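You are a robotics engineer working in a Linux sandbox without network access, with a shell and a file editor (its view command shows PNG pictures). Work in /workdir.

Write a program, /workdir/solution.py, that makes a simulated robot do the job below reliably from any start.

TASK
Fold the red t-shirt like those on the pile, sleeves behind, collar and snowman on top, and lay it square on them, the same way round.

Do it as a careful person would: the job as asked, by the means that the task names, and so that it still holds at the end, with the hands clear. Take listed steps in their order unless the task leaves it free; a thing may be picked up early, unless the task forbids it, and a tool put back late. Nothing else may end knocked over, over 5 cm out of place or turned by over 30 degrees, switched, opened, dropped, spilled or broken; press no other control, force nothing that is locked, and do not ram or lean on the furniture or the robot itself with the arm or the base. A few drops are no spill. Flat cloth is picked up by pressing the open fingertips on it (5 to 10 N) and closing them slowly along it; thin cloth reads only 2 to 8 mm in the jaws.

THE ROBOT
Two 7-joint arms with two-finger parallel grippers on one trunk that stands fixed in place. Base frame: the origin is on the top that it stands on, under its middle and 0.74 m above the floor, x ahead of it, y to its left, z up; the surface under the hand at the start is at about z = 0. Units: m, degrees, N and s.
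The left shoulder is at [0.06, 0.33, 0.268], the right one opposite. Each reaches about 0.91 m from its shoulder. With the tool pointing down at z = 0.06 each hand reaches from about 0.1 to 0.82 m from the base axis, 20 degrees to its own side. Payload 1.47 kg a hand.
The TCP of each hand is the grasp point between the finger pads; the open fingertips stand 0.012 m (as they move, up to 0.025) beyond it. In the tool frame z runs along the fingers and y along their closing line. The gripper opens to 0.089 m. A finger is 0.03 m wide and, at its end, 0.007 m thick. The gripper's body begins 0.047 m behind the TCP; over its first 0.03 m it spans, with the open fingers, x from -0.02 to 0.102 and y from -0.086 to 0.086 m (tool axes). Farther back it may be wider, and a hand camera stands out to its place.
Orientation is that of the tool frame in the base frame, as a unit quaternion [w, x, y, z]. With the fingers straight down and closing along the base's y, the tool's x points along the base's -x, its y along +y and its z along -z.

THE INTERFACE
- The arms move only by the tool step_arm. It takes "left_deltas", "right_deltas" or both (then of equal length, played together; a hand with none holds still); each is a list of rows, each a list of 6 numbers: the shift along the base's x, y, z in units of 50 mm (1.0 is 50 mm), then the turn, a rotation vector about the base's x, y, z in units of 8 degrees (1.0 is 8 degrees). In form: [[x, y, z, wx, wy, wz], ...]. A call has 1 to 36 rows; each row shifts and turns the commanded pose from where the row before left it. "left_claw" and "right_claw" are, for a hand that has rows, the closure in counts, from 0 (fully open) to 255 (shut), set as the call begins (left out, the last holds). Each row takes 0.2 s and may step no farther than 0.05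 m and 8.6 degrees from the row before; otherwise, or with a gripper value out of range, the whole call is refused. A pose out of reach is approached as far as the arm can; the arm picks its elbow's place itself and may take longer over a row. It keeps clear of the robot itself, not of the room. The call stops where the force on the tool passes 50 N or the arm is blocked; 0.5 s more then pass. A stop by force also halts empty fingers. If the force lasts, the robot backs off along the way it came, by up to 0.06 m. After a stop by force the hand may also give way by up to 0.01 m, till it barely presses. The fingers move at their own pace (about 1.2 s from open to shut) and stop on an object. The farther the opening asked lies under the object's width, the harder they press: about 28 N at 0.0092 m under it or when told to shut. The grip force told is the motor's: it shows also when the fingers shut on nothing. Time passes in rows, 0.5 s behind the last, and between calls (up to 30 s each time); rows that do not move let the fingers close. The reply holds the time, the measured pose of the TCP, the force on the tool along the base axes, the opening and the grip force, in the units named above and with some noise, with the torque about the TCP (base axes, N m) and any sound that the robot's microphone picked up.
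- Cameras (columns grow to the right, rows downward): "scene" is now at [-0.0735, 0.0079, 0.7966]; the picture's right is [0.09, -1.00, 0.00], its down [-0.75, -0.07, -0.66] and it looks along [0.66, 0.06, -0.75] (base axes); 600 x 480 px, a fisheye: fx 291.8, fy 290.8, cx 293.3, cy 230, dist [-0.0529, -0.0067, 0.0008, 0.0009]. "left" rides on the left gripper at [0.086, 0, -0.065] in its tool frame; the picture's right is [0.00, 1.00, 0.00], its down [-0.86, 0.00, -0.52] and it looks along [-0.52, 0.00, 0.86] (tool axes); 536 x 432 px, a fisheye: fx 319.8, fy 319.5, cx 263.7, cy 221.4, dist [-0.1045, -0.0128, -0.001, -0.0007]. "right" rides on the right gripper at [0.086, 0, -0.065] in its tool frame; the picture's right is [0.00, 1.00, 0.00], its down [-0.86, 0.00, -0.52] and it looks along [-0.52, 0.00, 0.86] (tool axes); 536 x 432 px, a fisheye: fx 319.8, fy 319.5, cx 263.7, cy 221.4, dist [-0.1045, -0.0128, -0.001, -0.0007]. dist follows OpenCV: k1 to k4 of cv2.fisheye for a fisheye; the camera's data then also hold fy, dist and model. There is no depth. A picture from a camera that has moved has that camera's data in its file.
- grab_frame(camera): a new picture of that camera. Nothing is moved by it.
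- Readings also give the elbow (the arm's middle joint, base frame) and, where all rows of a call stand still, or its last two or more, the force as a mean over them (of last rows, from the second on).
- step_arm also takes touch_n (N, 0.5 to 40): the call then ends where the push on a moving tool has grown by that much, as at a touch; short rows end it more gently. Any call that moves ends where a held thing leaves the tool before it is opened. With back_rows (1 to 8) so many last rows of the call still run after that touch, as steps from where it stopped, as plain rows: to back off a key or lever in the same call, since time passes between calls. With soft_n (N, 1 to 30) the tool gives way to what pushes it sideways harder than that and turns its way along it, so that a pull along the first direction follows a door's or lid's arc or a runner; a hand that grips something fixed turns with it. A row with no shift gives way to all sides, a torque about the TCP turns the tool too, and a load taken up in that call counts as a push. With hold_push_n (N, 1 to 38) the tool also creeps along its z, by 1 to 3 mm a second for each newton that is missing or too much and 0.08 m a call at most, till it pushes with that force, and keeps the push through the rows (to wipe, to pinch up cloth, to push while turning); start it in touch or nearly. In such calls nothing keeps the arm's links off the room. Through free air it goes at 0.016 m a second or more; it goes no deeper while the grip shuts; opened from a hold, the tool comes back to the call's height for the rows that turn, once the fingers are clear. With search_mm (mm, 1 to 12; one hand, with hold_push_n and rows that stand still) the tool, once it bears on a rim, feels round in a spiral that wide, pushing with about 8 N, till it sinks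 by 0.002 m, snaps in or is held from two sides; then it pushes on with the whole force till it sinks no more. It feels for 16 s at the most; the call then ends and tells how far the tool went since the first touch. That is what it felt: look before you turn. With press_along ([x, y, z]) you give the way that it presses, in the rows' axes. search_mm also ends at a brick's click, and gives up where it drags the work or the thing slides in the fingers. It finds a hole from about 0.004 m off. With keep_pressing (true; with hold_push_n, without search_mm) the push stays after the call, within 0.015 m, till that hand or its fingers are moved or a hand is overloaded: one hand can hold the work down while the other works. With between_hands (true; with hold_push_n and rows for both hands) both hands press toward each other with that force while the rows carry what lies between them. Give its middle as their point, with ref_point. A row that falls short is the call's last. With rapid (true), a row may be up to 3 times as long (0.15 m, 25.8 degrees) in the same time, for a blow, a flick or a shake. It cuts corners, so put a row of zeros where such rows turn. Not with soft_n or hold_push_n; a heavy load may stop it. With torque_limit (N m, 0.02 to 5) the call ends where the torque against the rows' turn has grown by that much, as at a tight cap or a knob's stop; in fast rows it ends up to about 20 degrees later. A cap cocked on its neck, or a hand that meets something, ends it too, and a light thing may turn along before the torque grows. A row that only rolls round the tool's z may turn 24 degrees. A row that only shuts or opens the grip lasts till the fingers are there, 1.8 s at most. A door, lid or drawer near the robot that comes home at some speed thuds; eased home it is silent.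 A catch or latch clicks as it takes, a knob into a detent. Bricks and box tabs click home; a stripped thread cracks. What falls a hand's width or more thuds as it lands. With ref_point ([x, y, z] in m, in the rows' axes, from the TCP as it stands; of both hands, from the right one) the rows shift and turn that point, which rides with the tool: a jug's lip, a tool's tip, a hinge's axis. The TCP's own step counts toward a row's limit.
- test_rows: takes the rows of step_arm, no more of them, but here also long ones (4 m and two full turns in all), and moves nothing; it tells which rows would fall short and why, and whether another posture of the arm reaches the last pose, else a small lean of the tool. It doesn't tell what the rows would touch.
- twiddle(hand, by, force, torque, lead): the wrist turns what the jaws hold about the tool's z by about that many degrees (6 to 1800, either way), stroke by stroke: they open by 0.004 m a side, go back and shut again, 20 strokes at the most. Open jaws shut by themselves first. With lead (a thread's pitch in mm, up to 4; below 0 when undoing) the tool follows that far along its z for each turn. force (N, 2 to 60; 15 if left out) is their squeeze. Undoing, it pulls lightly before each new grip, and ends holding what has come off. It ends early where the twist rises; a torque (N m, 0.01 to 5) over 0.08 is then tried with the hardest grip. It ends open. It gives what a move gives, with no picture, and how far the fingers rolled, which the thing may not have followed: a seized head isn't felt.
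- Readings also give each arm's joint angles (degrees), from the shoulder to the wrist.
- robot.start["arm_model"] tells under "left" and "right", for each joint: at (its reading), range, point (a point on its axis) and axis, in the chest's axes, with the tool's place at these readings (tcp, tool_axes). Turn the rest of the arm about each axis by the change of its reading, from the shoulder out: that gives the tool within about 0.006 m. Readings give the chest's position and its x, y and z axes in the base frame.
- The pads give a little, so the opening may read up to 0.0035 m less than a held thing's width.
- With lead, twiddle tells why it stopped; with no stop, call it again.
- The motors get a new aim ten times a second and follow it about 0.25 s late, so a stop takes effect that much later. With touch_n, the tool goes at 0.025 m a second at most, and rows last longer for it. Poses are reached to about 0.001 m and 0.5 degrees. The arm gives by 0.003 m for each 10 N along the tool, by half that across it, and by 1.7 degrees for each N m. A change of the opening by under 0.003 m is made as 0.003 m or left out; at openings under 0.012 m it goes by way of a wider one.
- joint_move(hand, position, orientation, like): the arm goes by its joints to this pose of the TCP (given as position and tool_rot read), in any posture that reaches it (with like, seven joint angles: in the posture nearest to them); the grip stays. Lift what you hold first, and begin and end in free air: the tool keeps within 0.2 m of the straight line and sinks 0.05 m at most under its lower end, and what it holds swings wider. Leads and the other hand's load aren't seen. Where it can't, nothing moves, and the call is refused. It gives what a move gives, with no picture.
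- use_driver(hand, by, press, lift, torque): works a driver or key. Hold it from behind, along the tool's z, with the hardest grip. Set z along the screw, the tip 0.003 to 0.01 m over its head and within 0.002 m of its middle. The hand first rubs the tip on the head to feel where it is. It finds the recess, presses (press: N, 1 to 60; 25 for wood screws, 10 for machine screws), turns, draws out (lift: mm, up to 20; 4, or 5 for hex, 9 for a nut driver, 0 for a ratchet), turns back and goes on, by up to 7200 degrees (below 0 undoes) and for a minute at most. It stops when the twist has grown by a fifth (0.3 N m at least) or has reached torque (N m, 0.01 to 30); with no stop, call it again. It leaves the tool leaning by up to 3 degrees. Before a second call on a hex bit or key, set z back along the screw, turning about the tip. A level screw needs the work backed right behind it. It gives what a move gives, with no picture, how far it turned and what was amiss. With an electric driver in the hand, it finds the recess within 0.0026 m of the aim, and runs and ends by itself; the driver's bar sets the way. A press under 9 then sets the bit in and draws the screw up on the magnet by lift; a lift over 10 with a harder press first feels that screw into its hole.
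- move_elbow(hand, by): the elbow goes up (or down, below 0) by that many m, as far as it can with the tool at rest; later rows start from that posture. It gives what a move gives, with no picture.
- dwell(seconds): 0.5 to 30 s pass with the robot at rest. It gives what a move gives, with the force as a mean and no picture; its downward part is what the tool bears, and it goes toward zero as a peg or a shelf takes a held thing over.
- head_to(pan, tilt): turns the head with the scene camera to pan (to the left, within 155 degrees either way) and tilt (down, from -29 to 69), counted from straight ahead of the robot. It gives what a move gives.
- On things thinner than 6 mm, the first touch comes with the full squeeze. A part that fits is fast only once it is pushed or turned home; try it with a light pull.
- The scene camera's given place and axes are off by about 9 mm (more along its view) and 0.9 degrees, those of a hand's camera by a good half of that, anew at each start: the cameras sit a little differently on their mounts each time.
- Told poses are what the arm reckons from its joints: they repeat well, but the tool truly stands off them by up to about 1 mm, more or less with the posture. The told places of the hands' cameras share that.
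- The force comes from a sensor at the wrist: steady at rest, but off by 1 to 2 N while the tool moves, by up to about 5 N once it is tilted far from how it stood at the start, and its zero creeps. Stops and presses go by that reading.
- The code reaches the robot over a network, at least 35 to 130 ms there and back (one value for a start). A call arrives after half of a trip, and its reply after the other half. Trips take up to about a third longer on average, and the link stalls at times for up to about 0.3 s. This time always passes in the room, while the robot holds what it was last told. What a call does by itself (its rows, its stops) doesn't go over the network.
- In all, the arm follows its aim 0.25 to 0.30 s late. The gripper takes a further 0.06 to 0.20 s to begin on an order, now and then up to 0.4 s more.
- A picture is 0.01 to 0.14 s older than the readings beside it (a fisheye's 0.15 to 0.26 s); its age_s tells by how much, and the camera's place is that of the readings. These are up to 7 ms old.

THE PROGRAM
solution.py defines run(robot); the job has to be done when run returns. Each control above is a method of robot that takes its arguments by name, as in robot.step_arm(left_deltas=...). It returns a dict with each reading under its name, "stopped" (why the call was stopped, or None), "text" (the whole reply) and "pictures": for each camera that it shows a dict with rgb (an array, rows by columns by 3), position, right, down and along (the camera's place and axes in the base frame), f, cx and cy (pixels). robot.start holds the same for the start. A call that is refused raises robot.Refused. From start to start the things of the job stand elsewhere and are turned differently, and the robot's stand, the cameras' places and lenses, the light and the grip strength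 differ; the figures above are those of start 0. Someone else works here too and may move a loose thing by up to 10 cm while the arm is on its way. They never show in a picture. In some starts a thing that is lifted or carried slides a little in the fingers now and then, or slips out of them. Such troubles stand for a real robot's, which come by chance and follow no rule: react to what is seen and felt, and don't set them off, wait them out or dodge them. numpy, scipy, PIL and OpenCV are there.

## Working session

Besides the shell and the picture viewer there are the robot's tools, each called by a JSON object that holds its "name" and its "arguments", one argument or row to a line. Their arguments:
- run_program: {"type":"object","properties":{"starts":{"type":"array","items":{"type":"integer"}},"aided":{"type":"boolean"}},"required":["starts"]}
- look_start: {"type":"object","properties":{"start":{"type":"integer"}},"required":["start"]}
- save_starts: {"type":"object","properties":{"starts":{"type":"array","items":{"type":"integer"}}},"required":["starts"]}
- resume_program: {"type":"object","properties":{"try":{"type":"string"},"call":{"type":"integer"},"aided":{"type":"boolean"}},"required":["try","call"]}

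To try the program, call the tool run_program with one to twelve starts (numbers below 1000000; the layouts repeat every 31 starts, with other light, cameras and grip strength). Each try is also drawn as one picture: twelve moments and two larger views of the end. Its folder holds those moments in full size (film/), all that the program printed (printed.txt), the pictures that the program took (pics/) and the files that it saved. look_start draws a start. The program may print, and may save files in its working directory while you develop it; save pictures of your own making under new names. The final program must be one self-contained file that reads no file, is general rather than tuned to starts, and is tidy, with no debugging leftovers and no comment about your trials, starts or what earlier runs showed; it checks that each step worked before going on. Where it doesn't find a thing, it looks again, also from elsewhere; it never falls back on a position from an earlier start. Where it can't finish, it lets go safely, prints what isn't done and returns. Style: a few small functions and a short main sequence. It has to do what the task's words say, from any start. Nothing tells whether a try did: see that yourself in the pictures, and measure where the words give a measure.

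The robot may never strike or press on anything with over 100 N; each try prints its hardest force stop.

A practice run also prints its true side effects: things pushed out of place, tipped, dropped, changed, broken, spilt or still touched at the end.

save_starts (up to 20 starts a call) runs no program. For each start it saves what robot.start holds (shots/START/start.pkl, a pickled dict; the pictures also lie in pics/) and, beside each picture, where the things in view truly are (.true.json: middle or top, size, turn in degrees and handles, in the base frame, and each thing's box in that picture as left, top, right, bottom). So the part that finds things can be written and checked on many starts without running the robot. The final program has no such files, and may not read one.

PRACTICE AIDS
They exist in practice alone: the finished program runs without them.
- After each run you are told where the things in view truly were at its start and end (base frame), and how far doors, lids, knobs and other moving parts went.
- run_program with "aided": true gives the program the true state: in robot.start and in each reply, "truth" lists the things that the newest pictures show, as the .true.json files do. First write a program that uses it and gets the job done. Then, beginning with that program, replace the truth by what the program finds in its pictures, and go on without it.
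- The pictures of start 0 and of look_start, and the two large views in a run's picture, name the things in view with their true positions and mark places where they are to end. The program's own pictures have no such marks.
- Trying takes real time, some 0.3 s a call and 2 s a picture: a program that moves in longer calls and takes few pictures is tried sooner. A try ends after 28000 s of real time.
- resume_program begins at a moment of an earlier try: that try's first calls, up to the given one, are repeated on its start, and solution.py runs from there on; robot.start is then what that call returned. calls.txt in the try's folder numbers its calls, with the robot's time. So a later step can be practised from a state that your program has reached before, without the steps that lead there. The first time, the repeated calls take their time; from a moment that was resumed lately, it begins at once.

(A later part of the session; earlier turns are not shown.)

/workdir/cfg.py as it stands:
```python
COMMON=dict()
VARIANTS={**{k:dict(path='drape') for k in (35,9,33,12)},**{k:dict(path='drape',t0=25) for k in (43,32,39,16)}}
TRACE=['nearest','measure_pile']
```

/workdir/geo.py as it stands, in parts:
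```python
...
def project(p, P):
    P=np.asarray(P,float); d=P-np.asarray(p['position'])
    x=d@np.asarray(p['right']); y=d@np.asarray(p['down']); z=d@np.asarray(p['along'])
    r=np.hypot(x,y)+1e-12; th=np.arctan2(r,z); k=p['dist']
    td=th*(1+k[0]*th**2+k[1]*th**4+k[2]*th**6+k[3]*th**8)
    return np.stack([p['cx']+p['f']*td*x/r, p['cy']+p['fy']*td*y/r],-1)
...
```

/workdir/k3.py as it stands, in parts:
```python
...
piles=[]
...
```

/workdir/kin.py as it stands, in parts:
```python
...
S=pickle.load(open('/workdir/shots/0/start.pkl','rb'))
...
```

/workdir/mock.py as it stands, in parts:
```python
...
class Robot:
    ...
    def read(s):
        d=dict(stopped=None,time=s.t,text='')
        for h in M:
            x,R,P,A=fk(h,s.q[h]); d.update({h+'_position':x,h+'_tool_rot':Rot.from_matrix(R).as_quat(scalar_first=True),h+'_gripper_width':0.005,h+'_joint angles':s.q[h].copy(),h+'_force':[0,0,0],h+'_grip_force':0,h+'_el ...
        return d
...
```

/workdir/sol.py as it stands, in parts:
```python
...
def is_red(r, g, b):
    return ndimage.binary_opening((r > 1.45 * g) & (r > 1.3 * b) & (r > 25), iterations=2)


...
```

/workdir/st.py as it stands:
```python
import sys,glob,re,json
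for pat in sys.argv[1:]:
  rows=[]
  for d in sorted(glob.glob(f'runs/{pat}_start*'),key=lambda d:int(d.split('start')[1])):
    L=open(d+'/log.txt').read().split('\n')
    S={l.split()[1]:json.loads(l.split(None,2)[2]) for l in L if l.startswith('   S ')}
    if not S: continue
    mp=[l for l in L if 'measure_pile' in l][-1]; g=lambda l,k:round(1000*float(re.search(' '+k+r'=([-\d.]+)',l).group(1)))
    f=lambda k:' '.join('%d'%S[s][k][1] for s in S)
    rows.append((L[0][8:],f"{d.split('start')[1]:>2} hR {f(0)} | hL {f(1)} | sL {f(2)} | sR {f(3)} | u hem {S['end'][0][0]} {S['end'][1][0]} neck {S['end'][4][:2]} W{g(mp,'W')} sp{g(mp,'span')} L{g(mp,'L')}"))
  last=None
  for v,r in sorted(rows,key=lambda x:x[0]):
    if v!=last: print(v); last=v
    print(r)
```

{"name": "run_program", "arguments": {
  "starts": [33,35,39,37,43,32,7,12,1,16,24,9],
  "aided": true
}}

```text
start 33: the program ran to its end; ended at 132 s after 82 calls; force stops 0; side effects: none; picture: runs/042_start33/film.png
truly, at the start (base frame, m): red t-shirt middle [0.255, -0.03, 0.002], its own corners (two of the hem, then the upper outer ends) [[0.473, -0.163, 0.002], [0.446, 0.137, 0.003], [0.134, 0.19, 0.003], [0.174, -0.269, 0.003]], the middle of its top edge [0.076, -0.046, 0.002], 100% lying open; folded red t-shirt middle [0.281, 0.327, 0.051], turned 79.0 degrees; folded red t-shirt middle [0.284, 0.334, 0.03], turned 80.0 degrees; yarn peg middle [0.253, -0.52, 0.065], turned 90.0 degrees; folded red t-shirt middle [0.278, 0.329, 0.01], turned 78.0 degrees; yarn peg middle [0.253, -0.575, 0.065], turned 90.0 degrees; yarn peg middle [0.197, -0.52, 0.065], turned 90.0 degrees; swift arm middle [0.37, -0.63, 0.008], turned 90.0 degrees; yarn peg middle [0.197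, -0.575, 0.065], turned 90.0 degrees
truly, at the end (base frame, m): red t-shirt middle [0.292, 0.327, 0.073], its own corners (two of the hem, then the upper outer ends) [[0.196, 0.312, 0.075], [0.203, 0.365, 0.072], [0.24, 0.315, 0.069], [0.247, 0.357, 0.075]], the middle of its top edge [0.201, 0.336, 0.075], 28% lying open; folded red t-shirt middle [0.281, 0.327, 0.051], turned 79.0 degrees; yarn peg middle [0.253, -0.52, 0.065], turned 90.0 degrees; folded red t-shirt middle [0.284, 0.334, 0.03], turned 80.0 degrees; yarn peg middle [0.197, -0.52, 0.065], turned 90.0 degrees; folded red t-shirt middle [0.278, 0.329, 0.01], turned 78.0 degrees; yarn peg middle [0.253, -0.575, 0.065], turned 90.0 degrees; yarn peg middle [0.197, -0.575, 0.065], turned 90.0 degrees; peg block middle [0.225, -0.59, 0.015], turned 90.0 degrees; swift arm middle [0.37, -0.63, 0.008], turned 90.0 degrees
Done: the shirt lies folded on the pile.

start 35: the program ran to its end; ended at 139 s after 82 calls; force stops 0; side effects: none; picture: runs/042_start35/film.png
truly, at the start (base frame, m): red t-shirt middle [0.255, -0.03, 0.002], its own corners (two of the hem, then the upper outer ends) [[0.473, -0.163, 0.002], [0.446, 0.137, 0.003], [0.134, 0.19, 0.003], [0.174, -0.269, 0.003]], the middle of its top edge [0.076, -0.046, 0.002], 100% lying open; folded red t-shirt middle [0.309, 0.38, 0.051], turned 96.0 degrees; folded red t-shirt middle [0.309, 0.384, 0.03], turned 97.0 degrees; folded red t-shirt middle [0.304, 0.377, 0.01], turned 94.0 degrees; yarn peg middle [0.253, -0.52, 0.065], turned 90.0 degrees
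truly, at the end (base frame, m): red t-shirt middle [0.309, 0.383, 0.073], its own corners (two of the hem, then the upper outer ends) [[0.214, 0.324, 0.069], [0.215, 0.407, 0.073], [0.277, 0.352, 0.067], [0.264, 0.406, 0.072]], the middle of its top edge [0.213, 0.374, 0.069], 29% lying open; folded red t-shirt middle [0.309, 0.38, 0.051], turned 96.0 degrees; yarn peg middle [0.253, -0.52, 0.065], turned 90.0 degrees; folded red t-shirt middle [0.309, 0.384, 0.03], turned 97.0 degrees; yarn peg middle [0.197, -0.52, 0.065], turned 90.0 degrees; folded red t-shirt middle [0.304, 0.377, 0.01], turned 94.0 degrees; yarn peg middle [0.253, -0.575, 0.065], turned 90.0 degrees; yarn peg middle [0.197, -0.575, 0.065], turned 90.0 degrees; peg block middle [0.225, -0.59, 0.015], turned 90.0 degrees; swift arm middle [0.37, -0.63, 0.008], turned 90.0 degrees
Done: the shirt lies folded on the pile.

start 39: the program ran to its end; ended at 143 s after 82 calls; force stops 0; side effects: none; picture: runs/042_start39/film.png
truly, at the start (base frame, m): red t-shirt middle [0.255, -0.03, 0.002], its own corners (two of the hem, then the upper outer ends) [[0.473, -0.163, 0.002], [0.446, 0.137, 0.003], [0.134, 0.19, 0.003], [0.174, -0.269, 0.003]], the middle of its top edge [0.076, -0.046, 0.002], 100% lying open; folded red t-shirt middle [0.293, 0.384, 0.051], turned 88.0 degrees; folded red t-shirt middle [0.293, 0.391, 0.03], turned 89.0 degrees; folded red t-shirt middle [0.288, 0.385, 0.01], turned 87.0 degrees; yarn peg middle [0.253, -0.52, 0.065], turned 90.0 degrees; yarn peg middle [0.197, -0.52, 0.065], turned 90.0 degrees
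truly, at the end (base frame, m): red t-shirt middle [0.296, 0.389, 0.073], its own corners (two of the hem, then the upper outer ends) [[0.198, 0.353, 0.068], [0.205, 0.427, 0.072], [0.245, 0.384, 0.066], [0.26, 0.43, 0.075]], the middle of its top edge [0.197, 0.39, 0.069], 27% lying open; folded red t-shirt middle [0.293, 0.384, 0.051], turned 88.0 degrees; yarn peg middle [0.253, -0.52, 0.065], turned 90.0 degrees; folded red t-shirt middle [0.293, 0.391, 0.03], turned 89.0 degrees; yarn peg middle [0.197, -0.52, 0.065], turned 90.0 degrees; folded red t-shirt middle [0.288, 0.385, 0.01], turned 87.0 degrees; yarn peg middle [0.253, -0.575, 0.065], turned 90.0 degrees; yarn peg middle [0.197, -0.575, 0.065], turned 90.0 degrees; peg block middle [0.225, -0.59, 0.015], turned 90.0 degrees; swift arm middle [0.37, -0.63, 0.008], turned 90.0 degrees
Done: the shirt lies folded on the pile.

start 37: the program ran to its end; ended at 134 s after 82 calls; force stops 0; side effects: none; picture: runs/042_start37/film.png
truly, at the start (base frame, m): red t-shirt middle [0.255, -0.03, 0.002], its own corners (two of the hem, then the upper outer ends) [[0.473, -0.163, 0.002], [0.446, 0.137, 0.003], [0.134, 0.19, 0.003], [0.174, -0.269, 0.003]], the middle of its top edge [0.076, -0.046, 0.002], 100% lying open; folded red t-shirt middle [0.364, 0.334, 0.051], turned 88.0 degrees; folded red t-shirt middle [0.365, 0.341, 0.03], turned 89.0 degrees; folded red t-shirt middle [0.36, 0.335, 0.01], turned 86.0 degrees; yarn peg middle [0.253, -0.52, 0.065], turned 90.0 degrees
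truly, at the end (base frame, m): red t-shirt middle [0.369, 0.338, 0.076], its own corners (two of the hem, then the upper outer ends) [[0.285, 0.278, 0.07], [0.282, 0.431, 0.062], [0.34, 0.325, 0.067], [0.327, 0.349, 0.073]], the middle of its top edge [0.272, 0.344, 0.063], 30% lying open; folded red t-shirt middle [0.364, 0.334, 0.051], turned 88.0 degrees; yarn peg middle [0.253, -0.52, 0.065], turned 90.0 degrees; folded red t-shirt middle [0.365, 0.341, 0.03], turned 89.0 degrees; yarn peg middle [0.197, -0.52, 0.065], turned 90.0 degrees; folded red t-shirt middle [0.36, 0.335, 0.01], turned 86.0 degrees; yarn peg middle [0.253, -0.575, 0.065], turned 90.0 degrees; yarn peg middle [0.197, -0.575, 0.065], turned 90.0 degrees; peg block middle [0.225, -0.59, 0.015], turned 90.0 degrees; swift arm middle [0.37, -0.63, 0.008], turned 90.0 degrees
Done: the shirt lies folded on the pile.

start 43: the program ran to its end; ended at 131 s after 82 calls; force stops 0; side effects: none; picture: runs/042_start43/film.png
truly, at the start (base frame, m): red t-shirt middle [0.255, -0.03, 0.002], its own corners (two of the hem, then the upper outer ends) [[0.473, -0.163, 0.002], [0.446, 0.137, 0.003], [0.134, 0.19, 0.003], [0.174, -0.269, 0.003]], the middle of its top edge [0.076, -0.046, 0.002], 100% lying open; folded red t-shirt middle [0.369, 0.286, 0.051], turned 94.0 degrees; folded red t-shirt middle [0.369, 0.289, 0.03], turned 95.0 degrees; folded red t-shirt middle [0.364, 0.285, 0.01], turned 93.0 degrees; yarn peg middle [0.253, -0.52, 0.065], turned 90.0 degrees; yarn peg middle [0.197, -0.52, 0.065], turned 90.0 degrees; yarn peg middle [0.253, -0.575, 0.065], turned 90.0 degrees
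truly, at the end (base frame, m): red t-shirt middle [0.371, 0.288, 0.073], its own corners (two of the hem, then the upper outer ends) [[0.281, 0.217, 0.07], [0.279, 0.32, 0.071], [0.323, 0.306, 0.066], [0.323, 0.309, 0.082]], the middle of its top edge [0.274, 0.284, 0.066], 29% lying open; folded red t-shirt middle [0.369, 0.286, 0.051], turned 94.0 degrees; yarn peg middle [0.253, -0.52, 0.065], turned 90.0 degrees; folded red t-shirt middle [0.369, 0.289, 0.03], turned 95.0 degrees; yarn peg middle [0.197, -0.52, 0.065], turned 90.0 degrees; folded red t-shirt middle [0.364, 0.285, 0.01], turned 93.0 degrees; yarn peg middle [0.253, -0.575, 0.065], turned 90.0 degrees; yarn peg middle [0.197, -0.575, 0.065], turned 90.0 degrees; peg block middle [0.225, -0.59, 0.015], turned 90.0 degrees; swift arm middle [0.37, -0.63, 0.008], turned 90.0 degrees
Done: the shirt lies folded on the pile.

start 32: the program ran to its end; ended at 220 s after 163 calls; force stops 0; side effects: none; picture: runs/042_start32/film.png
truly, at the start (base frame, m): red t-shirt middle [0.255, 0.02, 0.002], its own corners (two of the hem, then the upper outer ends) [[0.473, -0.113, 0.002], [0.446, 0.187, 0.003], [0.134, 0.24, 0.003], [0.174, -0.219, 0.003]], the middle of its top edge [0.076, 0.004, 0.002], 100% lying open; folded red t-shirt middle [0.25, 0.424, 0.051], turned 70.0 degrees; folded red t-shirt middle [0.256, 0.431, 0.03], turned 71.0 degrees; folded red t-shirt middle [0.25, 0.427, 0.01], turned 68.0 degrees; yarn peg middle [0.253, -0.47, 0.065], turned 90.0 degrees; yarn peg middle [0.197, -0.47, 0.065], turned 90.0 degrees
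truly, at the end (base frame, m): red t-shirt middle [0.284, 0.016, 0.02], its own corners (two of the hem, then the upper outer ends) [[0.304, -0.033, 0.002], [0.294, 0.067, 0.007], [0.324, 0.016, 0.01], [0.271, 0.03, 0.003]], the middle of its top edge [0.246, 0.009, 0.002], 23% lying open; yarn peg middle [0.253, -0.47, 0.065], turned 90.0 degrees; yarn peg middle [0.197, -0.47, 0.065], turned 90.0 degrees; yarn peg middle [0.253, -0.525, 0.065], turned 90.0 degrees; folded red t-shirt middle [0.25, 0.424, 0.051], turned 70.0 degrees; yarn peg middle [0.197, -0.525, 0.065], turned 90.0 degrees; folded red t-shirt middle [0.256, 0.431, 0.03], turned 71.0 degrees; folded red t-shirt middle [0.25, 0.427, 0.01], turned 68.0 degrees; peg block middle [0.225, -0.54, 0.015], turned 90.0 degrees; swift arm middle [0.37, -0.58, 0.008], turned 90.0 degrees
Trouble: a hand fell short of its aim
Trouble: joint_move was refused: it found no way there; nothing moved
Trouble: joint_move was refused: it found no way there; nothing moved
Trouble: joint_move was refused: it found no way there; nothing moved
Trouble: joint_move was refused: it found no way there; nothing moved
Not done: the shirt does not lie folded on the pile.

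start 7: the program ran to its end; ended at 136 s after 82 calls; force stops 0; side effects: none; picture: runs/042_start7/film.png
truly, at the start (base frame, m): red t-shirt middle [0.255, -0.03, 0.002], its own corners (two of the hem, then the upper outer ends) [[0.473, -0.163, 0.002], [0.446, 0.137, 0.003], [0.134, 0.19, 0.003], [0.174, -0.269, 0.003]], the middle of its top edge [0.076, -0.046, 0.002], 100% lying open; folded red t-shirt middle [0.322, 0.289, 0.051], turned 83.0 degrees; folded red t-shirt middle [0.325, 0.296, 0.03], turned 84.0 degrees; folded red t-shirt middle [0.319, 0.29, 0.01], turned 81.0 degrees; yarn peg middle [0.253, -0.52, 0.065], turned 90.0 degrees; yarn peg middle [0.197, -0.52, 0.065], turned 90.0 degrees
truly, at the end (base frame, m): red t-shirt middle [0.325, 0.289, 0.076], its own corners (two of the hem, then the upper outer ends) [[0.231, 0.251, 0.069], [0.241, 0.322, 0.073], [0.285, 0.296, 0.066], [0.283, 0.319, 0.08]], the middle of its top edge [0.227, 0.304, 0.067], 27% lying open; folded red t-shirt middle [0.322, 0.289, 0.051], turned 83.0 degrees; yarn peg middle [0.253, -0.52, 0.065], turned 90.0 degrees; folded red t-shirt middle [0.325, 0.296, 0.03], turned 84.0 degrees; yarn peg middle [0.197, -0.52, 0.065], turned 90.0 degrees; folded red t-shirt middle [0.319, 0.29, 0.01], turned 81.0 degrees; yarn peg middle [0.253, -0.575, 0.065], turned 90.0 degrees; yarn peg middle [0.197, -0.575, 0.065], turned 90.0 degrees; peg block middle [0.225, -0.59, 0.015], turned 90.0 degrees; swift arm middle [0.37, -0.63, 0.008], turned 90.0 degrees
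Done: the shirt lies folded on the pile.

start 12: the program ran to its end; ended at 133 s after 82 calls; force stops 0; side effects: none; picture: runs/042_start12/film.png
truly, at the start (base frame, m): red t-shirt middle [0.255, -0.03, 0.002], its own corners (two of the hem, then the upper outer ends) [[0.473, -0.163, 0.002], [0.446, 0.137, 0.003], [0.134, 0.19, 0.003], [0.174, -0.269, 0.003]], the middle of its top edge [0.076, -0.046, 0.002], 100% lying open; folded red t-shirt middle [0.369, 0.286, 0.051], turned 94.0 degrees; folded red t-shirt middle [0.369, 0.289, 0.03], turned 95.0 degrees; folded red t-shirt middle [0.364, 0.285, 0.01], turned 93.0 degrees; yarn peg middle [0.253, -0.52, 0.065], turned 90.0 degrees; yarn peg middle [0.197, -0.52, 0.065], turned 90.0 degrees; yarn peg middle [0.253, -0.575, 0.065], turned 90.0 degrees
truly, at the end (base frame, m): red t-shirt middle [0.37, 0.289, 0.074], its own corners (two of the hem, then the upper outer ends) [[0.289, 0.25, 0.07], [0.268, 0.328, 0.068], [0.329, 0.274, 0.071], [0.329, 0.319, 0.076]], the middle of its top edge [0.273, 0.28, 0.066], 28% lying open; folded red t-shirt middle [0.37, 0.285, 0.051], turned 95.0 degrees; yarn peg middle [0.253, -0.52, 0.065], turned 90.0 degrees; folded red t-shirt middle [0.37, 0.289, 0.03], turned 96.0 degrees; yarn peg middle [0.197, -0.52, 0.065], turned 90.0 degrees; folded red t-shirt middle [0.365, 0.284, 0.01], turned 93.0 degrees; yarn peg middle [0.253, -0.575, 0.065], turned 90.0 degrees; yarn peg middle [0.197, -0.575, 0.065], turned 90.0 degrees; peg block middle [0.225, -0.59, 0.015], turned 90.0 degrees; swift arm middle [0.37, -0.63, 0.008], turned 90.0 degrees
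Done: the shirt lies folded on the pile.

start 1: the program ran to its end; ended at 211 s after 156 calls; force stops 0; side effects: tee is still touched; picture: runs/042_start1/film.png
truly, at the start (base frame, m): red t-shirt middle [0.255, 0.02, 0.002], its own corners (two of the hem, then the upper outer ends) [[0.473, -0.113, 0.002], [0.446, 0.187, 0.003], [0.134, 0.24, 0.003], [0.174, -0.219, 0.003]], the middle of its top edge [0.076, 0.004, 0.002], 100% lying open; folded red t-shirt middle [0.25, 0.424, 0.051], turned 70.0 degrees; folded red t-shirt middle [0.256, 0.431, 0.03], turned 71.0 degrees; folded red t-shirt middle [0.25, 0.427, 0.01], turned 68.0 degrees
truly, at the end (base frame, m): red t-shirt middle [0.097, 0.474, 0.03], its own corners (two of the hem, then the upper outer ends) [[0.133, 0.412, 0.013], [0.189, 0.519, 0.053], [0.147, 0.438, 0.057], [0.149, 0.47, 0.009]], the middle of its top edge [0.129, 0.472, 0.002], 21% lying open; yarn peg middle [0.253, -0.47, 0.065], turned 90.0 degrees; yarn peg middle [0.197, -0.47, 0.065], turned 90.0 degrees; yarn peg middle [0.253, -0.525, 0.065], turned 90.0 degrees; folded red t-shirt middle [0.25, 0.424, 0.051], turned 70.0 degrees; yarn peg middle [0.197, -0.525, 0.065], turned 90.0 degrees; folded red t-shirt middle [0.256, 0.431, 0.03], turned 71.0 degrees; folded red t-shirt middle [0.25, 0.427, 0.01], turned 68.0 degrees; peg block middle [0.225, -0.54, 0.015], turned 90.0 degrees; swift arm middle [0.37, -0.58, 0.008], turned 90.0 degrees
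Trouble: step_arm was stopped: stopped in row 22 (left hand): the arm was blocked (arm near the other arm); the commanded pose is now the measured one
Trouble: joint_move was refused: it found no way there; nothing moved
Trouble: joint_move was refused: it found no way there; nothing moved
Trouble: joint_move was refused: it found no way there; nothing moved
Trouble: joint_move was refused: it found no way there; nothing moved
Not done: the shirt does not lie folded on the pile.

start 16: the program ran to its end; ended at 220 s after 163 calls; force stops 0; side effects: none; picture: runs/042_start16/film.png
truly, at the start (base frame, m): red t-shirt middle [0.255, -0.03, 0.002], its own corners (two of the hem, then the upper outer ends) [[0.473, -0.163, 0.002], [0.446, 0.137, 0.003], [0.134, 0.19, 0.003], [0.174, -0.269, 0.003]], the middle of its top edge [0.076, -0.046, 0.002], 100% lying open; folded red t-shirt middle [0.276, 0.336, 0.051], turned 121.0 degrees; folded red t-shirt middle [0.275, 0.346, 0.03], turned 122.0 degrees; folded red t-shirt middle [0.274, 0.337, 0.01], turned 120.0 degrees; yarn peg middle [0.253, -0.52, 0.065], turned 90.0 degrees; yarn peg middle [0.197, -0.52, 0.065], turned 90.0 degrees; yarn peg middle [0.253, -0.575, 0.065], turned 90.0 degrees
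truly, at the end (base frame, m): red t-shirt middle [0.294, 0.015, 0.023], its own corners (two of the hem, then the upper outer ends) [[0.324, -0.023, 0.002], [0.318, 0.038, 0.008], [0.314, -0.008, 0.001], [0.285, 0.029, 0.006]], the middle of its top edge [0.271, 0.023, 0.002], 20% lying open; yarn peg middle [0.253, -0.52, 0.065], turned 90.0 degrees; folded red t-shirt middle [0.276, 0.336, 0.051], turned 121.0 degrees; yarn peg middle [0.197, -0.52, 0.065], turned 90.0 degrees; folded red t-shirt middle [0.275, 0.346, 0.03], turned 122.0 degrees; yarn peg middle [0.253, -0.575, 0.065], turned 90.0 degrees; folded red t-shirt middle [0.274, 0.337, 0.01], turned 120.0 degrees; yarn peg middle [0.197, -0.575, 0.065], turned 90.0 degrees; peg block middle [0.225, -0.59, 0.015], turned 90.0 degrees; swift arm middle [0.37, -0.63, 0.008], turned 90.0 degrees
Trouble: a hand fell short of its aim
Trouble: joint_move was refused: it found no way there; nothing moved
Trouble: joint_move was refused: it found no way there; nothing moved
Trouble: joint_move was refused: it found no way there; nothing moved
Trouble: joint_move was refused: it found no way there; nothing moved
Not done: the shirt does not lie folded on the pile.

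start 24: the program ran to its end; ended at 137 s after 82 calls; force stops 0; side effects: none; picture: runs/042_start24/film.png
truly, at the start (base frame, m): red t-shirt middle [0.255, -0.03, 0.002], its own corners (two of the hem, then the upper outer ends) [[0.473, -0.163, 0.002], [0.446, 0.137, 0.003], [0.134, 0.19, 0.003], [0.174, -0.269, 0.003]], the middle of its top edge [0.076, -0.046, 0.002], 100% lying open; folded red t-shirt middle [0.272, 0.386, 0.051], turned 115.0 degrees; folded red t-shirt middle [0.272, 0.392, 0.03], turned 116.0 degrees; folded red t-shirt middle [0.269, 0.383, 0.01], turned 114.0 degrees; yarn peg middle [0.253, -0.52, 0.065], turned 90.0 degrees; yarn peg middle [0.197, -0.52, 0.065], turned 90.0 degrees; yarn peg middle [0.253, -0.575, 0.065], turned 90.0 degrees; yarn peg middle [0.197, -0.575, 0.065], turned 90.0 degrees
truly, at the end (base frame, m): red t-shirt middle [0.274, 0.388, 0.073], its own corners (two of the hem, then the upper outer ends) [[0.207, 0.322, 0.071], [0.188, 0.385, 0.078], [0.226, 0.365, 0.067], [0.215, 0.404, 0.081]], the middle of its top edge [0.188, 0.336, 0.064], 28% lying open; folded red t-shirt middle [0.272, 0.386, 0.051], turned 115.0 degrees; yarn peg middle [0.253, -0.52, 0.065], turned 90.0 degrees; folded red t-shirt middle [0.272, 0.392, 0.03], turned 116.0 degrees; yarn peg middle [0.197, -0.52, 0.065], turned 90.0 degrees; folded red t-shirt middle [0.269, 0.383, 0.01], turned 114.0 degrees; yarn peg middle [0.253, -0.575, 0.065], turned 90.0 degrees; yarn peg middle [0.197, -0.575, 0.065], turned 90.0 degrees; peg block middle [0.225, -0.59, 0.015], turned 90.0 degrees; swift arm middle [0.37, -0.63, 0.008], turned 90.0 degrees
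Done: the shirt lies folded on the pile.

start 9: the program ran to its end; ended at 133 s after 82 calls; force stops 0; side effects: none; picture: runs/042_start9/film.png
truly, at the start (base frame, m): red t-shirt middle [0.255, -0.03, 0.002], its own corners (two of the hem, then the upper outer ends) [[0.473, -0.163, 0.002], [0.446, 0.137, 0.003], [0.134, 0.19, 0.003], [0.174, -0.269, 0.003]], the middle of its top edge [0.076, -0.046, 0.002], 100% lying open; folded red t-shirt middle [0.318, 0.307, 0.051], turned 115.0 degrees; folded red t-shirt middle [0.317, 0.313, 0.03], turned 116.0 degrees; folded red t-shirt middle [0.314, 0.304, 0.01], turned 113.0 degrees; yarn peg middle [0.253, -0.52, 0.065], turned 90.0 degrees; yarn peg middle [0.197, -0.52, 0.065], turned 90.0 degrees
truly, at the end (base frame, m): red t-shirt middle [0.324, 0.31, 0.073], its own corners (two of the hem, then the upper outer ends) [[0.26, 0.225, 0.076], [0.227, 0.297, 0.072], [0.283, 0.272, 0.067], [0.277, 0.327, 0.08]], the middle of its top edge [0.24, 0.261, 0.072], 29% lying open; folded red t-shirt middle [0.318, 0.307, 0.051], turned 115.0 degrees; yarn peg middle [0.253, -0.52, 0.065], turned 90.0 degrees; folded red t-shirt middle [0.317, 0.313, 0.03], turned 116.0 degrees; yarn peg middle [0.197, -0.52, 0.065], turned 90.0 degrees; folded red t-shirt middle [0.314, 0.304, 0.01], turned 113.0 degrees; yarn peg middle [0.253, -0.575, 0.065], turned 90.0 degrees; yarn peg middle [0.197, -0.575, 0.065], turned 90.0 degrees; peg block middle [0.225, -0.59, 0.015], turned 90.0 degrees; swift arm middle [0.37, -0.63, 0.008], turned 90.0 degrees
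Done: the shirt lies folded on the pile.
```

```bash
cd /workdir; python3 st.py 042; python3 uv.py 042
```

```text
Traceback (most recent call last):
  File "/workdir/st.py", line 10, in <module>
    rows.append((L[0][8:],f"{d.split('start')[1]:>2} hR {f(0)} | hL {f(1)} | sL {f(2)} | sR {f(3)} | u hem {S['end'][0][0]} {S['end'][1][0]} neck {S['end'][4][:2]} W{g(mp,'W')} sp{g(mp,'span')} L{g(mp,'L')}"))
                                                                                                            ~^^^^^^^
KeyError: 'end'
```

View /workdir/tmp/e.png

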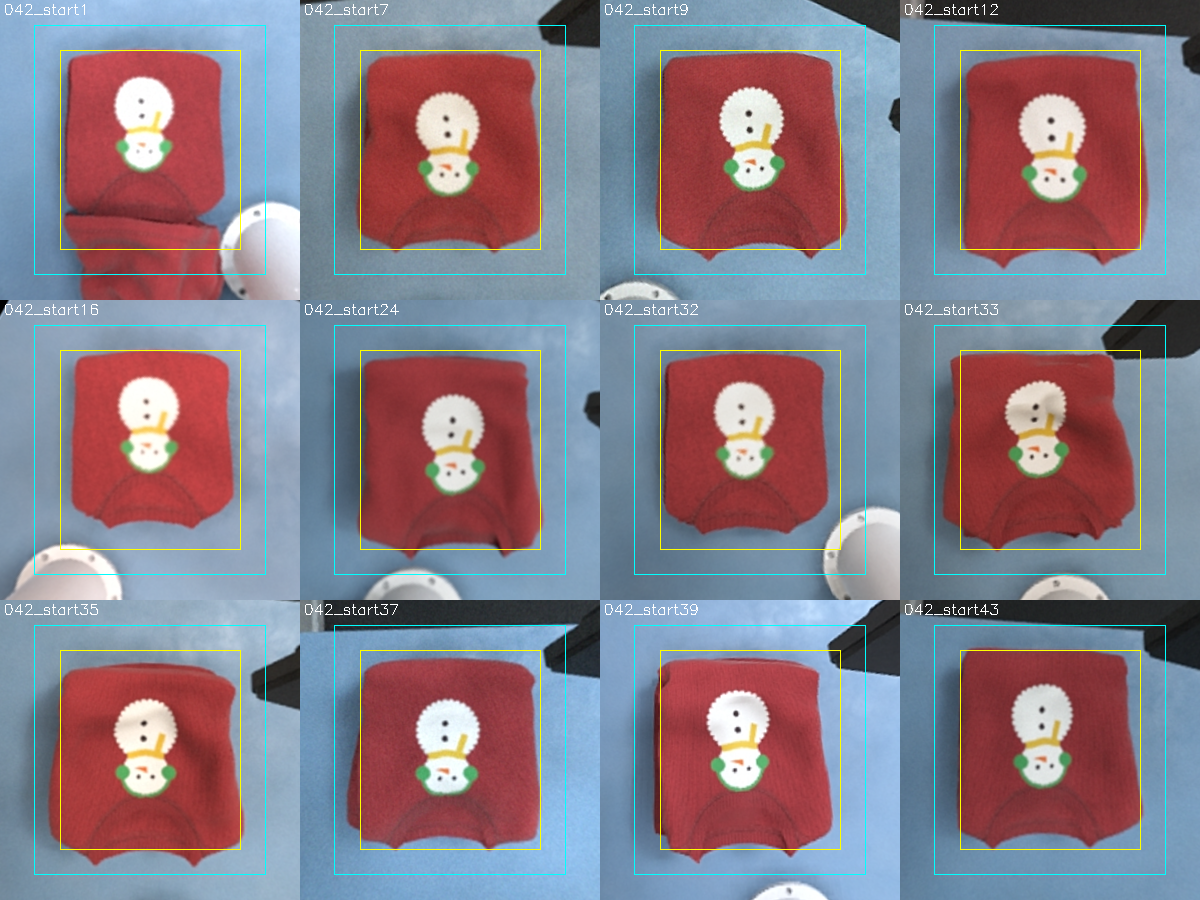

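```bash
cd /workdir && sed -i "s/    if not S: continue/    if 'end' not in S: continue/" st.py && python3 st.py 042; for s in 1 16 32; do echo $s; grep -A7 "S up" runs/042_start$s/log.txt | cut -c1-330; done
```

```text
{'path': 'drape', 't0': 25}
39 hR -25 -29 -33 -35 -36 -36 | hL 22 37 33 37 37 38 | sL -68 -7 -2 -3 -4 -4 | sR 60 49 43 43 43 42 | u hem -94 -89 neck [-96, 1] W162 sp176 L199
43 hR -44 -55 -54 -62 -64 -65 | hL 28 30 31 40 39 38 | sL -55 21 22 23 22 21 | sR 47 35 29 26 24 24 | u hem -93 -88 neck [-95, 3] W166 sp183 L195
{'path': 'drape'}
 9 hR -42 -25 -34 -46 -50 -52 | hL 30 21 28 28 28 27 | sL -60 -17 -11 -15 -18 -20 | sR 51 37 34 33 33 33 | u hem -86 -86 neck [-89, -11] W168 sp186 L202
12 hR -40 -19 -28 -28 -32 -33 | hL 16 51 50 48 44 46 | sL -63 -21 -19 -12 -13 -12 | sR 50 49 42 37 35 32 | u hem -83 -98 neck [-96, -2] W162 sp178 L200
33 hR -29 -29 -29 -29 -30 -34 | hL 22 24 24 22 21 19 | sL -63 -21 -18 -19 -20 -23 | sR 56 21 24 23 21 20 | u hem -82 -84 neck [-81, -10] W161 sp191 L193
35 hR -42 -46 -48 -47 -48 -48 | hL 26 34 30 34 32 34 | sL -57 -38 -32 -28 -29 -28 | sR 48 23 29 26 25 28 | u hem -99 -89 neck [-95, 1] W172 sp198 L205
{}
 7 hR -41 -25 -36 -42 -43 -51 | hL 15 22 28 24 27 21 | sL -62 -15 -7 0 0 0 | sR 38 24 27 25 25 23 | u hem -87 -86 neck [-98, 1] W165 sp182 L195
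24 hR -26 -12 -26 -19 -19 -31 | hL 22 27 35 40 42 34 | sL -64 5 10 6 8 0 | sR 57 51 46 43 46 40 | u hem -89 -79 neck [-100, -11] W162 sp183 L200
37 hR -44 -52 -54 -63 -63 -61 | hL 32 64 58 84 91 91 | sL -55 -19 -14 -14 -11 -12 | sR 46 22 14 14 9 11 | u hem -78 -87 neck [-94, 4] W170 sp191 L189
1
   S up [[24, -19, 107], [8, 57, 92], [33, -11, 146], [-13, 19, 154], [-16, 1, 95]]
58 step_arm t=108.2 stopped in row 22 (left hand): the arm was blocked (arm near the other arm); the commanded pose is now the measured one | l [0.186,0.503,0.27] Fx0.1 Fz-0.1 w0.0072 g24.5 q[-16,-18,-4,137,-28,110,57] | r [0.135,0.381,0.265] Fx1.0 Fz-0.4 w0.0076 g24.6 q[72,27,5,93,77,40,-34]
    ! stopped in row 22 (left hand): the arm was blocked (arm near the other arm); the commanded pose is now the measured one
59 step_arm t=109.4  | l [0.19,0.48,0.27] Fx0.7 Fz-0.1 w0.0072 g24.9 q[-25,-21,8,138,-23,109,57] | r [0.138,0.378,0.266] Fx1.7 Fz0.2 w0.0076 g24.7 q[72,26,5,94,77,40,-34]
    ! right hand out of reach, approached as far as the arm can: row 1 (row 1: the arm would meet the other arm; short by 0.023 m and 3.0 degrees)
60 step_arm t=110.6  | l [0.19,0.48,0.27] Fx0.5 Fz0.1 w0.0293 g0.0 q[-25,-21,7,138,-23,109,57] | r [0.138,0.378,0.266] Fx1.7 Fz0.4 w0.0296 g0.0 q[72,26,5,94,77,40,-34]
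61 step_arm t=111.5  | l [0.19,0.48,0.27] Fx0.6 Fz0.0 w0.0293 g0.1 q[-25,-21,7,138,-23,109,57] | r [0.138,0.378,0.265] Fx1.8 Fz0.4 w0.0296 g0.2 q[72,26,5,94,77,40,-34]
62 head_to t=112.6  | l [0.19,0.48,0.27] Fx0.5 Fz0.2 w0.0293 g0.1 q[-25,-21,7,138,-23,109,57] | r [0.138,0.378,0.265] Fx1.8 Fz0.5 w0.0296 g0.0 q[72,26,5,94,77,40,-34]
16
   S up [[24, -35, 102], [25, 18, 106], [16, -31, 148], [-6, 21, 149], [-17, 9, 96]]
58 step_arm t=108.1  | l [0.154,0.336,0.272] Fx0.6 Fz-0.5 w0.0071 g24.3 q[-13,-31,-14,145,8,119,104] | r [0.222,0.223,0.268] Fx0.1 Fz-0.2 w0.0069 g23.4 q[59,43,-11,64,57,110,-53]
   S roll [[-9, -45, 97], [18, 20, 102], [-7, -28, 144], [-6, 22, 148], [-22, 4, 104]]
60 step_arm t=110.0  | l [0.155,0.336,0.224] Fx1.1 Fz0.0 w0.0071 g24.4 q[-13,-28,-14,151,7,110,101] | r [0.22,0.223,0.212] Fx0.2 Fz0.2 w0.0069 g22.5 q[61,45,-13,70,58,106,-60]
    ! left hand out of reach, approached as far as the arm can: row 5 (row 5: the arm would meet the robot's body; short by 0.009 m and 0.0 degrees)
61 step_arm t=112.3  | l [0.211,0.312,0.273] Fx0.5 Fz-0.2 w0.0071 g24.3 q[-15,-20,-2,137,14,116,102] | r [0.265,0.192,0.269] Fx0.2 Fz0.3 w0.0069 g22.4 q[56,38,-13,72,57,109,-56]
   S a2 [[-110, -91, 98], [-85, -28, 101], [-107, -76, 145], [-110, -29, 145], [-130, -41, 105]]
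62 step_arm t=117.3  | l [0.281,0.078,0.051] Fx-0.2 Fz1.2 w0.0069 g24.1 q[-4,-9,56,158,27,25,119] | r [0.284,-0.051,0.046] Fx0.2 Fz1.0 w0.0069 g22.2 q[94,-3,-42,158,72,15,-110]
32
   S up [[13, -39, 99], [1, 43, 102], [26, 1, 142], [-26, 43, 158], [-21, 5, 96]]
58 step_arm t=106.3  | l [0.173,0.524,0.275] Fx-0.9 Fz0.2 w0.0077 g23.0 q[47,-40,-57,134,-40,129,80] | r [0.126,0.399,0.271] Fx0.4 Fz-0.1 w0.0065 g23.7 q[77,29,-1,89,78,41,-31]
   S roll [[-11, -38, 97], [-4, 34, 101], [12, 2, 142], [-31, 31, 151], [-34, 5, 104]]
60 step_arm t=107.5  | l [0.174,0.523,0.264] Fx-0.5 Fz0.6 w0.0077 g22.7 q[48,-41,-59,135,-40,128,80] | r [0.127,0.399,0.268] Fx0.6 Fz-0.4 w0.0065 g23.3 q[77,30,0,89,78,41,-32]
    ! right hand out of reach, approached as far as the arm can: row 1 (row 1: the arm would meet the other arm; short by 0.009 m and 0.0 degrees)
61 step_arm t=109.7  | l [0.232,0.418,0.275] Fx-0.9 Fz0.2 w0.0077 g23.4 q[59,-25,-59,128,-20,122,90] | r [0.194,0.289,0.271] Fx0.6 Fz-0.3 w0.0065 g23.9 q[67,16,-3,106,76,54,-42]
   S a2 [[-27, -119, 97], [-36, -47, 101], [-15, -79, 143], [-59, -57, 150], [-58, -83, 104]]
62 step_arm t=115.5  | l [0.282,0.077,0.049] Fx0.3 Fz0.8 w0.0072 g22.2 q[67,-6,-20,159,5,22,135] | r [0.288,-0.053,0.046] Fx-0.2 Fz2.2 w0.0065 g22.5 q[84,-2,-34,158,72,16,-111]
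```

```bash
cd /workdir && cat > pr.py <<'E'
"""edge profiles (mm, from the snowman's axis) of strip and bundle"""
import sys,glob,json,numpy as np,cv2,geo,sol
from k3 import piles
from scipy import ndimage
def load(f):
    p=geo.load(f); j=json.load(open(f[:-3]+'json'))
    return p
def prof(p,c,al,z,half):
    R=np.array([[np.cos(np.radians(al)),-np.sin(np.radians(al))],[np.sin(np.radians(al)),np.cos(np.radians(al))]])
    su=np.arange(-half,half,0.001); sv=np.arange(-0.14,0.14,0.001); U,V=np.meshgrid(su,sv,indexing='ij')
    uv=geo.project(p,np.dstack([np.stack([U,V],-1)@R.T+c,np.full_like(U,z)])).astype(np.float32)
    r,g,b=cv2.GaussianBlur(cv2.remap(p['rgb'],uv[...,0],uv[...,1],cv2.INTER_LINEAR).astype(np.float32),(0,0),1).transpose(2,0,1)
    red=sol.is_red(r,g,b); lab=ndimage.label(red)[0]; body=ndimage.binary_fill_holes(lab==1+np.bincount(lab.ravel())[1:].argmax())
    h=ndimage.label(body&~red)[0]; sn=h==1+np.bincount(h.ravel())[1:].argmax()
    return U,V,body,(U[sn].mean(),V[sn].mean())
def edges(U,V,body,u0,us):
    return [(V[(abs(U-u0-u)<0.004)&body].max(),V[(abs(U-u0-u)<0.004)&body].min()) for u in us]
def one(d):
    n=int(d.split('start')[1]); c,al=piles[n%31]; c=np.array(c); fs=sorted(glob.glob(d+'/pics/*left.png'))
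    p=min((geo.load(f) for f in fs[::-1][:2]),key=lambda p:np.linalg.norm(np.array(p['position'][:2])-c))
    U,V,body,m=prof(p,c,al,0.076,0.14); E=np.array(edges(U,V,body,m[0],[0.055,0.02,-0.02,-0.055,-0.08]))
    ext=[U[body].min(),U[body].max(),V[body].max(),V[body].min()]
    rect=cv2.minAreaRect(np.c_[U[body],V[body]].astype(np.float32)*1000); fill=body.sum()/np.prod(rect[1])
    out='L '+' '.join('%d'%round(1000*x) for x in E[:,0])+' R '+' '.join('%d'%round(-1000*x) for x in E[:,1])+' | u %d %d'%tuple(np.round(1000*np.array(ext[:2])))+' m %d %d'%(1000*m[0],1000*m[1])+' fill %.2f'%fill
    for f in fs[::-1]:
        j=json.load(open(f[:-3]+'json'))
        if abs(j['position'][2]-0.48)<0.008 and j['along'][2]<-0.97 and int(f.split('/')[-1][:3])>36:
            U,V,body,m=prof(geo.load(f),np.array([0.272,0.012]),0,0.012,0.24); S=np.array(edges(U,V,body,m[0],[0.25,0.085,-0.08]))-m[1]
            out+=' | strip L '+' '.join('%d'%round(1000*x) for x in S[:,0])+' R '+' '.join('%d'%round(-1000*x) for x in S[:,1]); break
    return out,E
if __name__=='__main__':
  for pat in sys.argv[1:]:
    A=[]
    for d in sorted(glob.glob(f'runs/{pat}_start*'),key=lambda d:int(d.split('start')[1])):
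        t=open(d+'/printed.txt').read()
        if 'does not lie' in t or 'Done' not in t and 'Not done' not in t: continue
        try: o,E=one(d); print(d[5:].replace('_start','_').ljust(7),o); A.append(E)
        except Exception as e: print(d,'?',e)
    A=np.array(A)*1000; print('   mean L',A[...,0].mean(0).round(),'R',-A[...,1].mean(0).round(),'flare sd',(A[:,-1]-A[:,0]).std(0).round(1))
E
python3 pr.py 022 037 038 042
```

```text
022_33  L 95 95 100 103 106 R 63 71 79 82 83 | u -114 94 m 7 9 fill 0.85 | strip L 77 80 71 R 77 77 79
022_34  L 90 91 92 93 92 R 74 79 86 90 88 | u -97 109 m 14 4 fill 0.90 | strip L 83 80 73 R 80 85 83
022_35  L 91 92 93 100 96 R 88 89 99 105 105 | u -116 87 m 6 -8 fill 0.84 | strip L 90 95 86 R 70 76 73
022_36  L 88 89 92 94 94 R 79 82 86 88 90 | u -109 98 m 6 2 fill 0.90 | strip L 89 83 73 R 70 79 88
022_37  L 81 83 91 97 100 R 75 77 85 88 83 | u -97 96 m 8 0 fill 0.85 | strip L 77 77 69 R 79 77 82
022_38  L 90 90 93 95 96 R 70 70 71 71 71 | u -106 97 m 8 10 fill 0.92 | strip L 85 82 70 R 83 78 85
022_39  L 96 96 100 100 96 R 75 85 95 99 98 | u -116 93 m 7 4 fill 0.85 | strip L 93 91 73 R 70 74 82
022_40  L 87 83 86 88 88 R 75 79 83 83 84 | u -88 114 m 24 4 fill 0.93 | strip L 87 83 71 R 79 80 87
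022_41  L 82 82 85 85 83 R 81 80 84 88 90 | u -102 100 m 13 -1 fill 0.90 | strip L 95 84 70 R 74 76 84
022_42  L 82 83 84 88 88 R 79 85 92 94 90 | u -109 96 m 8 -4 fill 0.86 | strip L 87 84 69 R 69 77 84
022_43  L 86 91 97 103 104 R 69 70 78 81 85 | u -93 102 m 14 11 fill 0.84 | strip L 83 78 68 R 83 78 82
   mean L [88. 89. 92. 95. 95.] R [75. 79. 85. 88. 88.] flare sd [6.3 5.9]
037_1   L 87 89 94 99 100 R 80 81 87 90 88 | u -97 101 m 15 7 fill 0.87 | strip L 85 82 74 R 82 82 81
037_7   L 84 85 90 93 95 R 79 80 84 86 88 | u -104 102 m 14 0 fill 0.89 | strip L 84 83 76 R 81 80 81
037_9   L 88 89 88 90 90 R 78 89 101 104 103 | u -108 97 m 10 -1 fill 0.87 | strip L 91 91 75 R 81 78 89
037_12  L 90 87 91 93 95 R 91 95 101 104 103 | u -107 100 m 5 -3 fill 0.90 | strip L 91 91 82 R 85 83 85
037_32  L 92 92 96 98 98 R 79 82 94 103 99 | u -111 100 m 9 7 fill 0.85 | strip L 89 85 74 R 78 79 79
037_33  L 96 96 97 98 102 R 62 70 81 86 84 | u -113 94 m 5 13 fill 0.85 | strip L 78 80 66 R 76 77 80
037_35  L 92 92 98 102 102 R 78 85 94 103 103 | u -113 87 m 0 3 fill 0.84 | strip L 84 85 78 R 86 81 78
037_37  L 87 87 91 93 92 R 78 81 87 88 86 | u -97 96 m 7 4 fill 0.90 | strip L 84 82 77 R 83 82 80
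037_39  L 90 91 93 97 102 R 65 70 81 83 83 | u -109 96 m 8 8 fill 0.84 | strip L 81 79 64 R 72 76 81
037_43  L 88 86 94 100 96 R 72 78 87 91 88 | u -100 104 m 16 1 fill 0.85 | strip L 81 86 70 R 74 76 80
   mean L [89. 89. 93. 96. 97.] R [76. 81. 90. 94. 92.] flare sd [3.4 6.4]
038_1   L 84 86 88 90 91 R 75 77 80 80 79 | u -85 112 m 25 7 fill 0.90 | strip L 78 78 70 R 82 82 79
038_7   L 83 89 94 98 97 R 81 80 84 84 88 | u -82 122 m 35 3 fill 0.88 | strip L 84 84 79 R 80 81 84
038_9   L 88 88 91 92 93 R 76 82 91 98 105 | u -91 112 m 24 6 fill 0.86 | strip L 90 84 75 R 83 82 82
038_12  L 88 88 89 88 86 R 89 93 101 104 100 | u -90 117 m 27 -1 fill 0.90 | strip L 91 87 77 R 83 86 87
038_16  L 89 88 89 93 85 R 79 81 88 92 91 | u -75 129 m 38 1 fill 0.88 | strip L 88 88 81 R 82 81 82
038_24  L 86 86 94 92 88 R 80 80 81 83 81 | u -83 121 m 28 -1 fill 0.90 | strip L 80 87 76 R 71 74 76
038_32  L 93 94 93 99 102 R 80 80 80 85 90 | u -94 111 m 24 5 fill 0.86 | strip L 92 92 78 R 74 77 81
038_33  L 98 98 99 101 101 R 70 71 82 86 87 | u -88 110 m 26 9 fill 0.89 | strip L 83 85 70 R 72 77 78
038_35  L 93 93 96 99 102 R 88 83 87 92 95 | u -97 97 m 16 0 fill 0.88 | strip L 96 89 79 R 78 78 81
038_37  L 88 90 93 95 94 R 77 77 78 82 84 | u -82 114 m 30 7 fill 0.90 | strip L 84 84 76 R 86 81 81
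038_39  L 92 91 92 95 97 R 73 75 82 88 92 | u -92 107 m 29 7 fill 0.86 | strip L 86 83 73 R 74 76 79
038_43  L 90 91 94 94 93 R 74 76 87 97 93 | u -84 114 m 24 8 fill 0.86 | strip L 90 85 75 R 77 78 84
   mean L [89. 90. 93. 95. 94.] R [78. 80. 85. 89. 90.] flare sd [4.7 7.5]
042_7   L 84 85 89 93 93 R 83 85 90 91 91 | u -101 97 m 6 2 fill 0.90 | strip L 85 82 75 R 75 81 85
042_9   L 88 87 91 93 94 R 82 85 92 94 96 | u -110 97 m 11 -2 fill 0.88 | strip L 95 88 78 R 73 79 82
042_12  L 84 83 84 85 86 R 87 92 96 97 95 | u -117 95 m 2 -3 fill 0.90 | strip L 87 85 76 R 75 82 88
042_24  L 86 84 87 89 92 R 76 79 83 89 92 | u -108 93 m 6 -3 fill 0.86 | strip L 86 88 72 R 70 74 74
042_33  L 99 97 102 106 107 R 64 65 79 84 84 | u -100 97 m 21 12 fill 0.85 | strip L 84 85 71 R 75 77 79
042_35  L 89 92 99 102 100 R 85 79 84 91 93 | u -115 87 m 2 4 fill 0.86 | strip L 91 89 78 R 74 78 84
042_37  L 88 90 98 102 99 R 81 83 86 89 87 | u -98 91 m 2 2 fill 0.89 | strip L 83 84 77 R 83 83 81
042_39  L 93 96 96 95 96 R 68 70 74 79 81 | u -111 92 m 11 11 fill 0.88 | strip L 84 80 66 R 71 75 83
042_43  L 90 90 91 92 92 R 76 77 84 89 92 | u -97 102 m 15 7 fill 0.88 | strip L 92 87 77 R 71 80 84
   mean L [89. 89. 93. 95. 95.] R [78. 79. 85. 89. 90.] flare sd [3.4 4.5]
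```

```bash
cd /workdir && grep -n "arms\|lwall\|def " mock.py | head -30; for v in "inl=.038,inr=.042,lt0=-15,lt1=-15,t0=25" "inl=.038,inr=.042,lt0=-10,lt1=-10,t0=28" "inl=.034,inr=.04,lt0=-12,lt1=-12,t0=25"; do echo "COMMON=dict(du=0,$v)
VARIANTS={}
TRACE=['nearest','measure_pile']" > cfg.py; echo $v; python3 dry.py 1 12 16 20 24 29; done
```

```text
7:def rod(a,t):
9:def fk(h,q):
15:def ik(h,q,p,R,it=30,like=None):
26:def segd(a,b,c,d):
28:def caps(h,q):
34:    def __init__(s,start=S,verbose=False):
37:    def read(s):
42:    def note(s,k,v):
45:    def check(s):
54:        s.note('arms',min(segd(a,b,c,d)-r-t for a,b,r in caps('left',s.q['left']) for c,d,t in caps('right',s.q['right'])))
55:    def end(s,name):
58:    def step_arm(s,left_deltas=None,right_deltas=None,**k):
68:    def joint_move(s,hand,position,orientation,like=None):
74:    def dwell(s,seconds): s.n+=1; s.t+=seconds; return s.read()
75:    def head_to(s,**k): s.n+=1; return s.read()
76:    def grab_frame(s,camera):
inl=.038,inr=.042,lt0=-15,lt1=-15,t0=25
1 [0.25, 0.424] -20.0 t=102 {'arms': (0.012, 51)}
12 [0.369, 0.286] 4.0 t=100 {'arms': (0.012, 51)}
16 [0.276, 0.336] 31.0 t=101 {'lwall': (0.025, 55), 'arms': (0.012, 51)}
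20 [0.28, 0.35] 22.0 t=101 {'arms': (0.012, 51)}
24 [0.272, 0.386] 25.0 t=102 {'lside': (0.013, 59), 'arms': (0.012, 51)}
29 [0.327, 0.375] 9.0 t=101 {'arms': (0.012, 51)}
inl=.038,inr=.042,lt0=-10,lt1=-10,t0=28
1 [0.25, 0.424] -20.0 t=102 {'arms': (0.008, 51)}
12 [0.369, 0.286] 4.0 t=100 {'arms': (0.008, 51)}
16 [0.276, 0.336] 31.0 t=101 {'arms': (0.008, 51)}
20 [0.28, 0.35] 22.0 t=101 {'arms': (0.008, 51)}
24 [0.272, 0.386] 25.0 t=102 {'arms': (0.008, 51)}
29 [0.327, 0.375] 9.0 t=101 {'arms': (0.008, 51)}
inl=.034,inr=.04,lt0=-12,lt1=-12,t0=25
1 [0.25, 0.424] -20.0 t=102 {'arms': (0.012, 51)}
12 [0.369, 0.286] 4.0 t=100 {'arms': (0.012, 51)}
16 [0.276, 0.336] 31.0 t=101 {'lwall': (0.033, 55), 'arms': (0.012, 51)}
20 [0.28, 0.35] 22.0 t=101 {'arms': (0.012, 51)}
24 [0.272, 0.386] 25.0 t=102 {'arms': (0.012, 51)}
29 [0.327, 0.375] 9.0 t=101 {'arms': (0.012, 51)}
```

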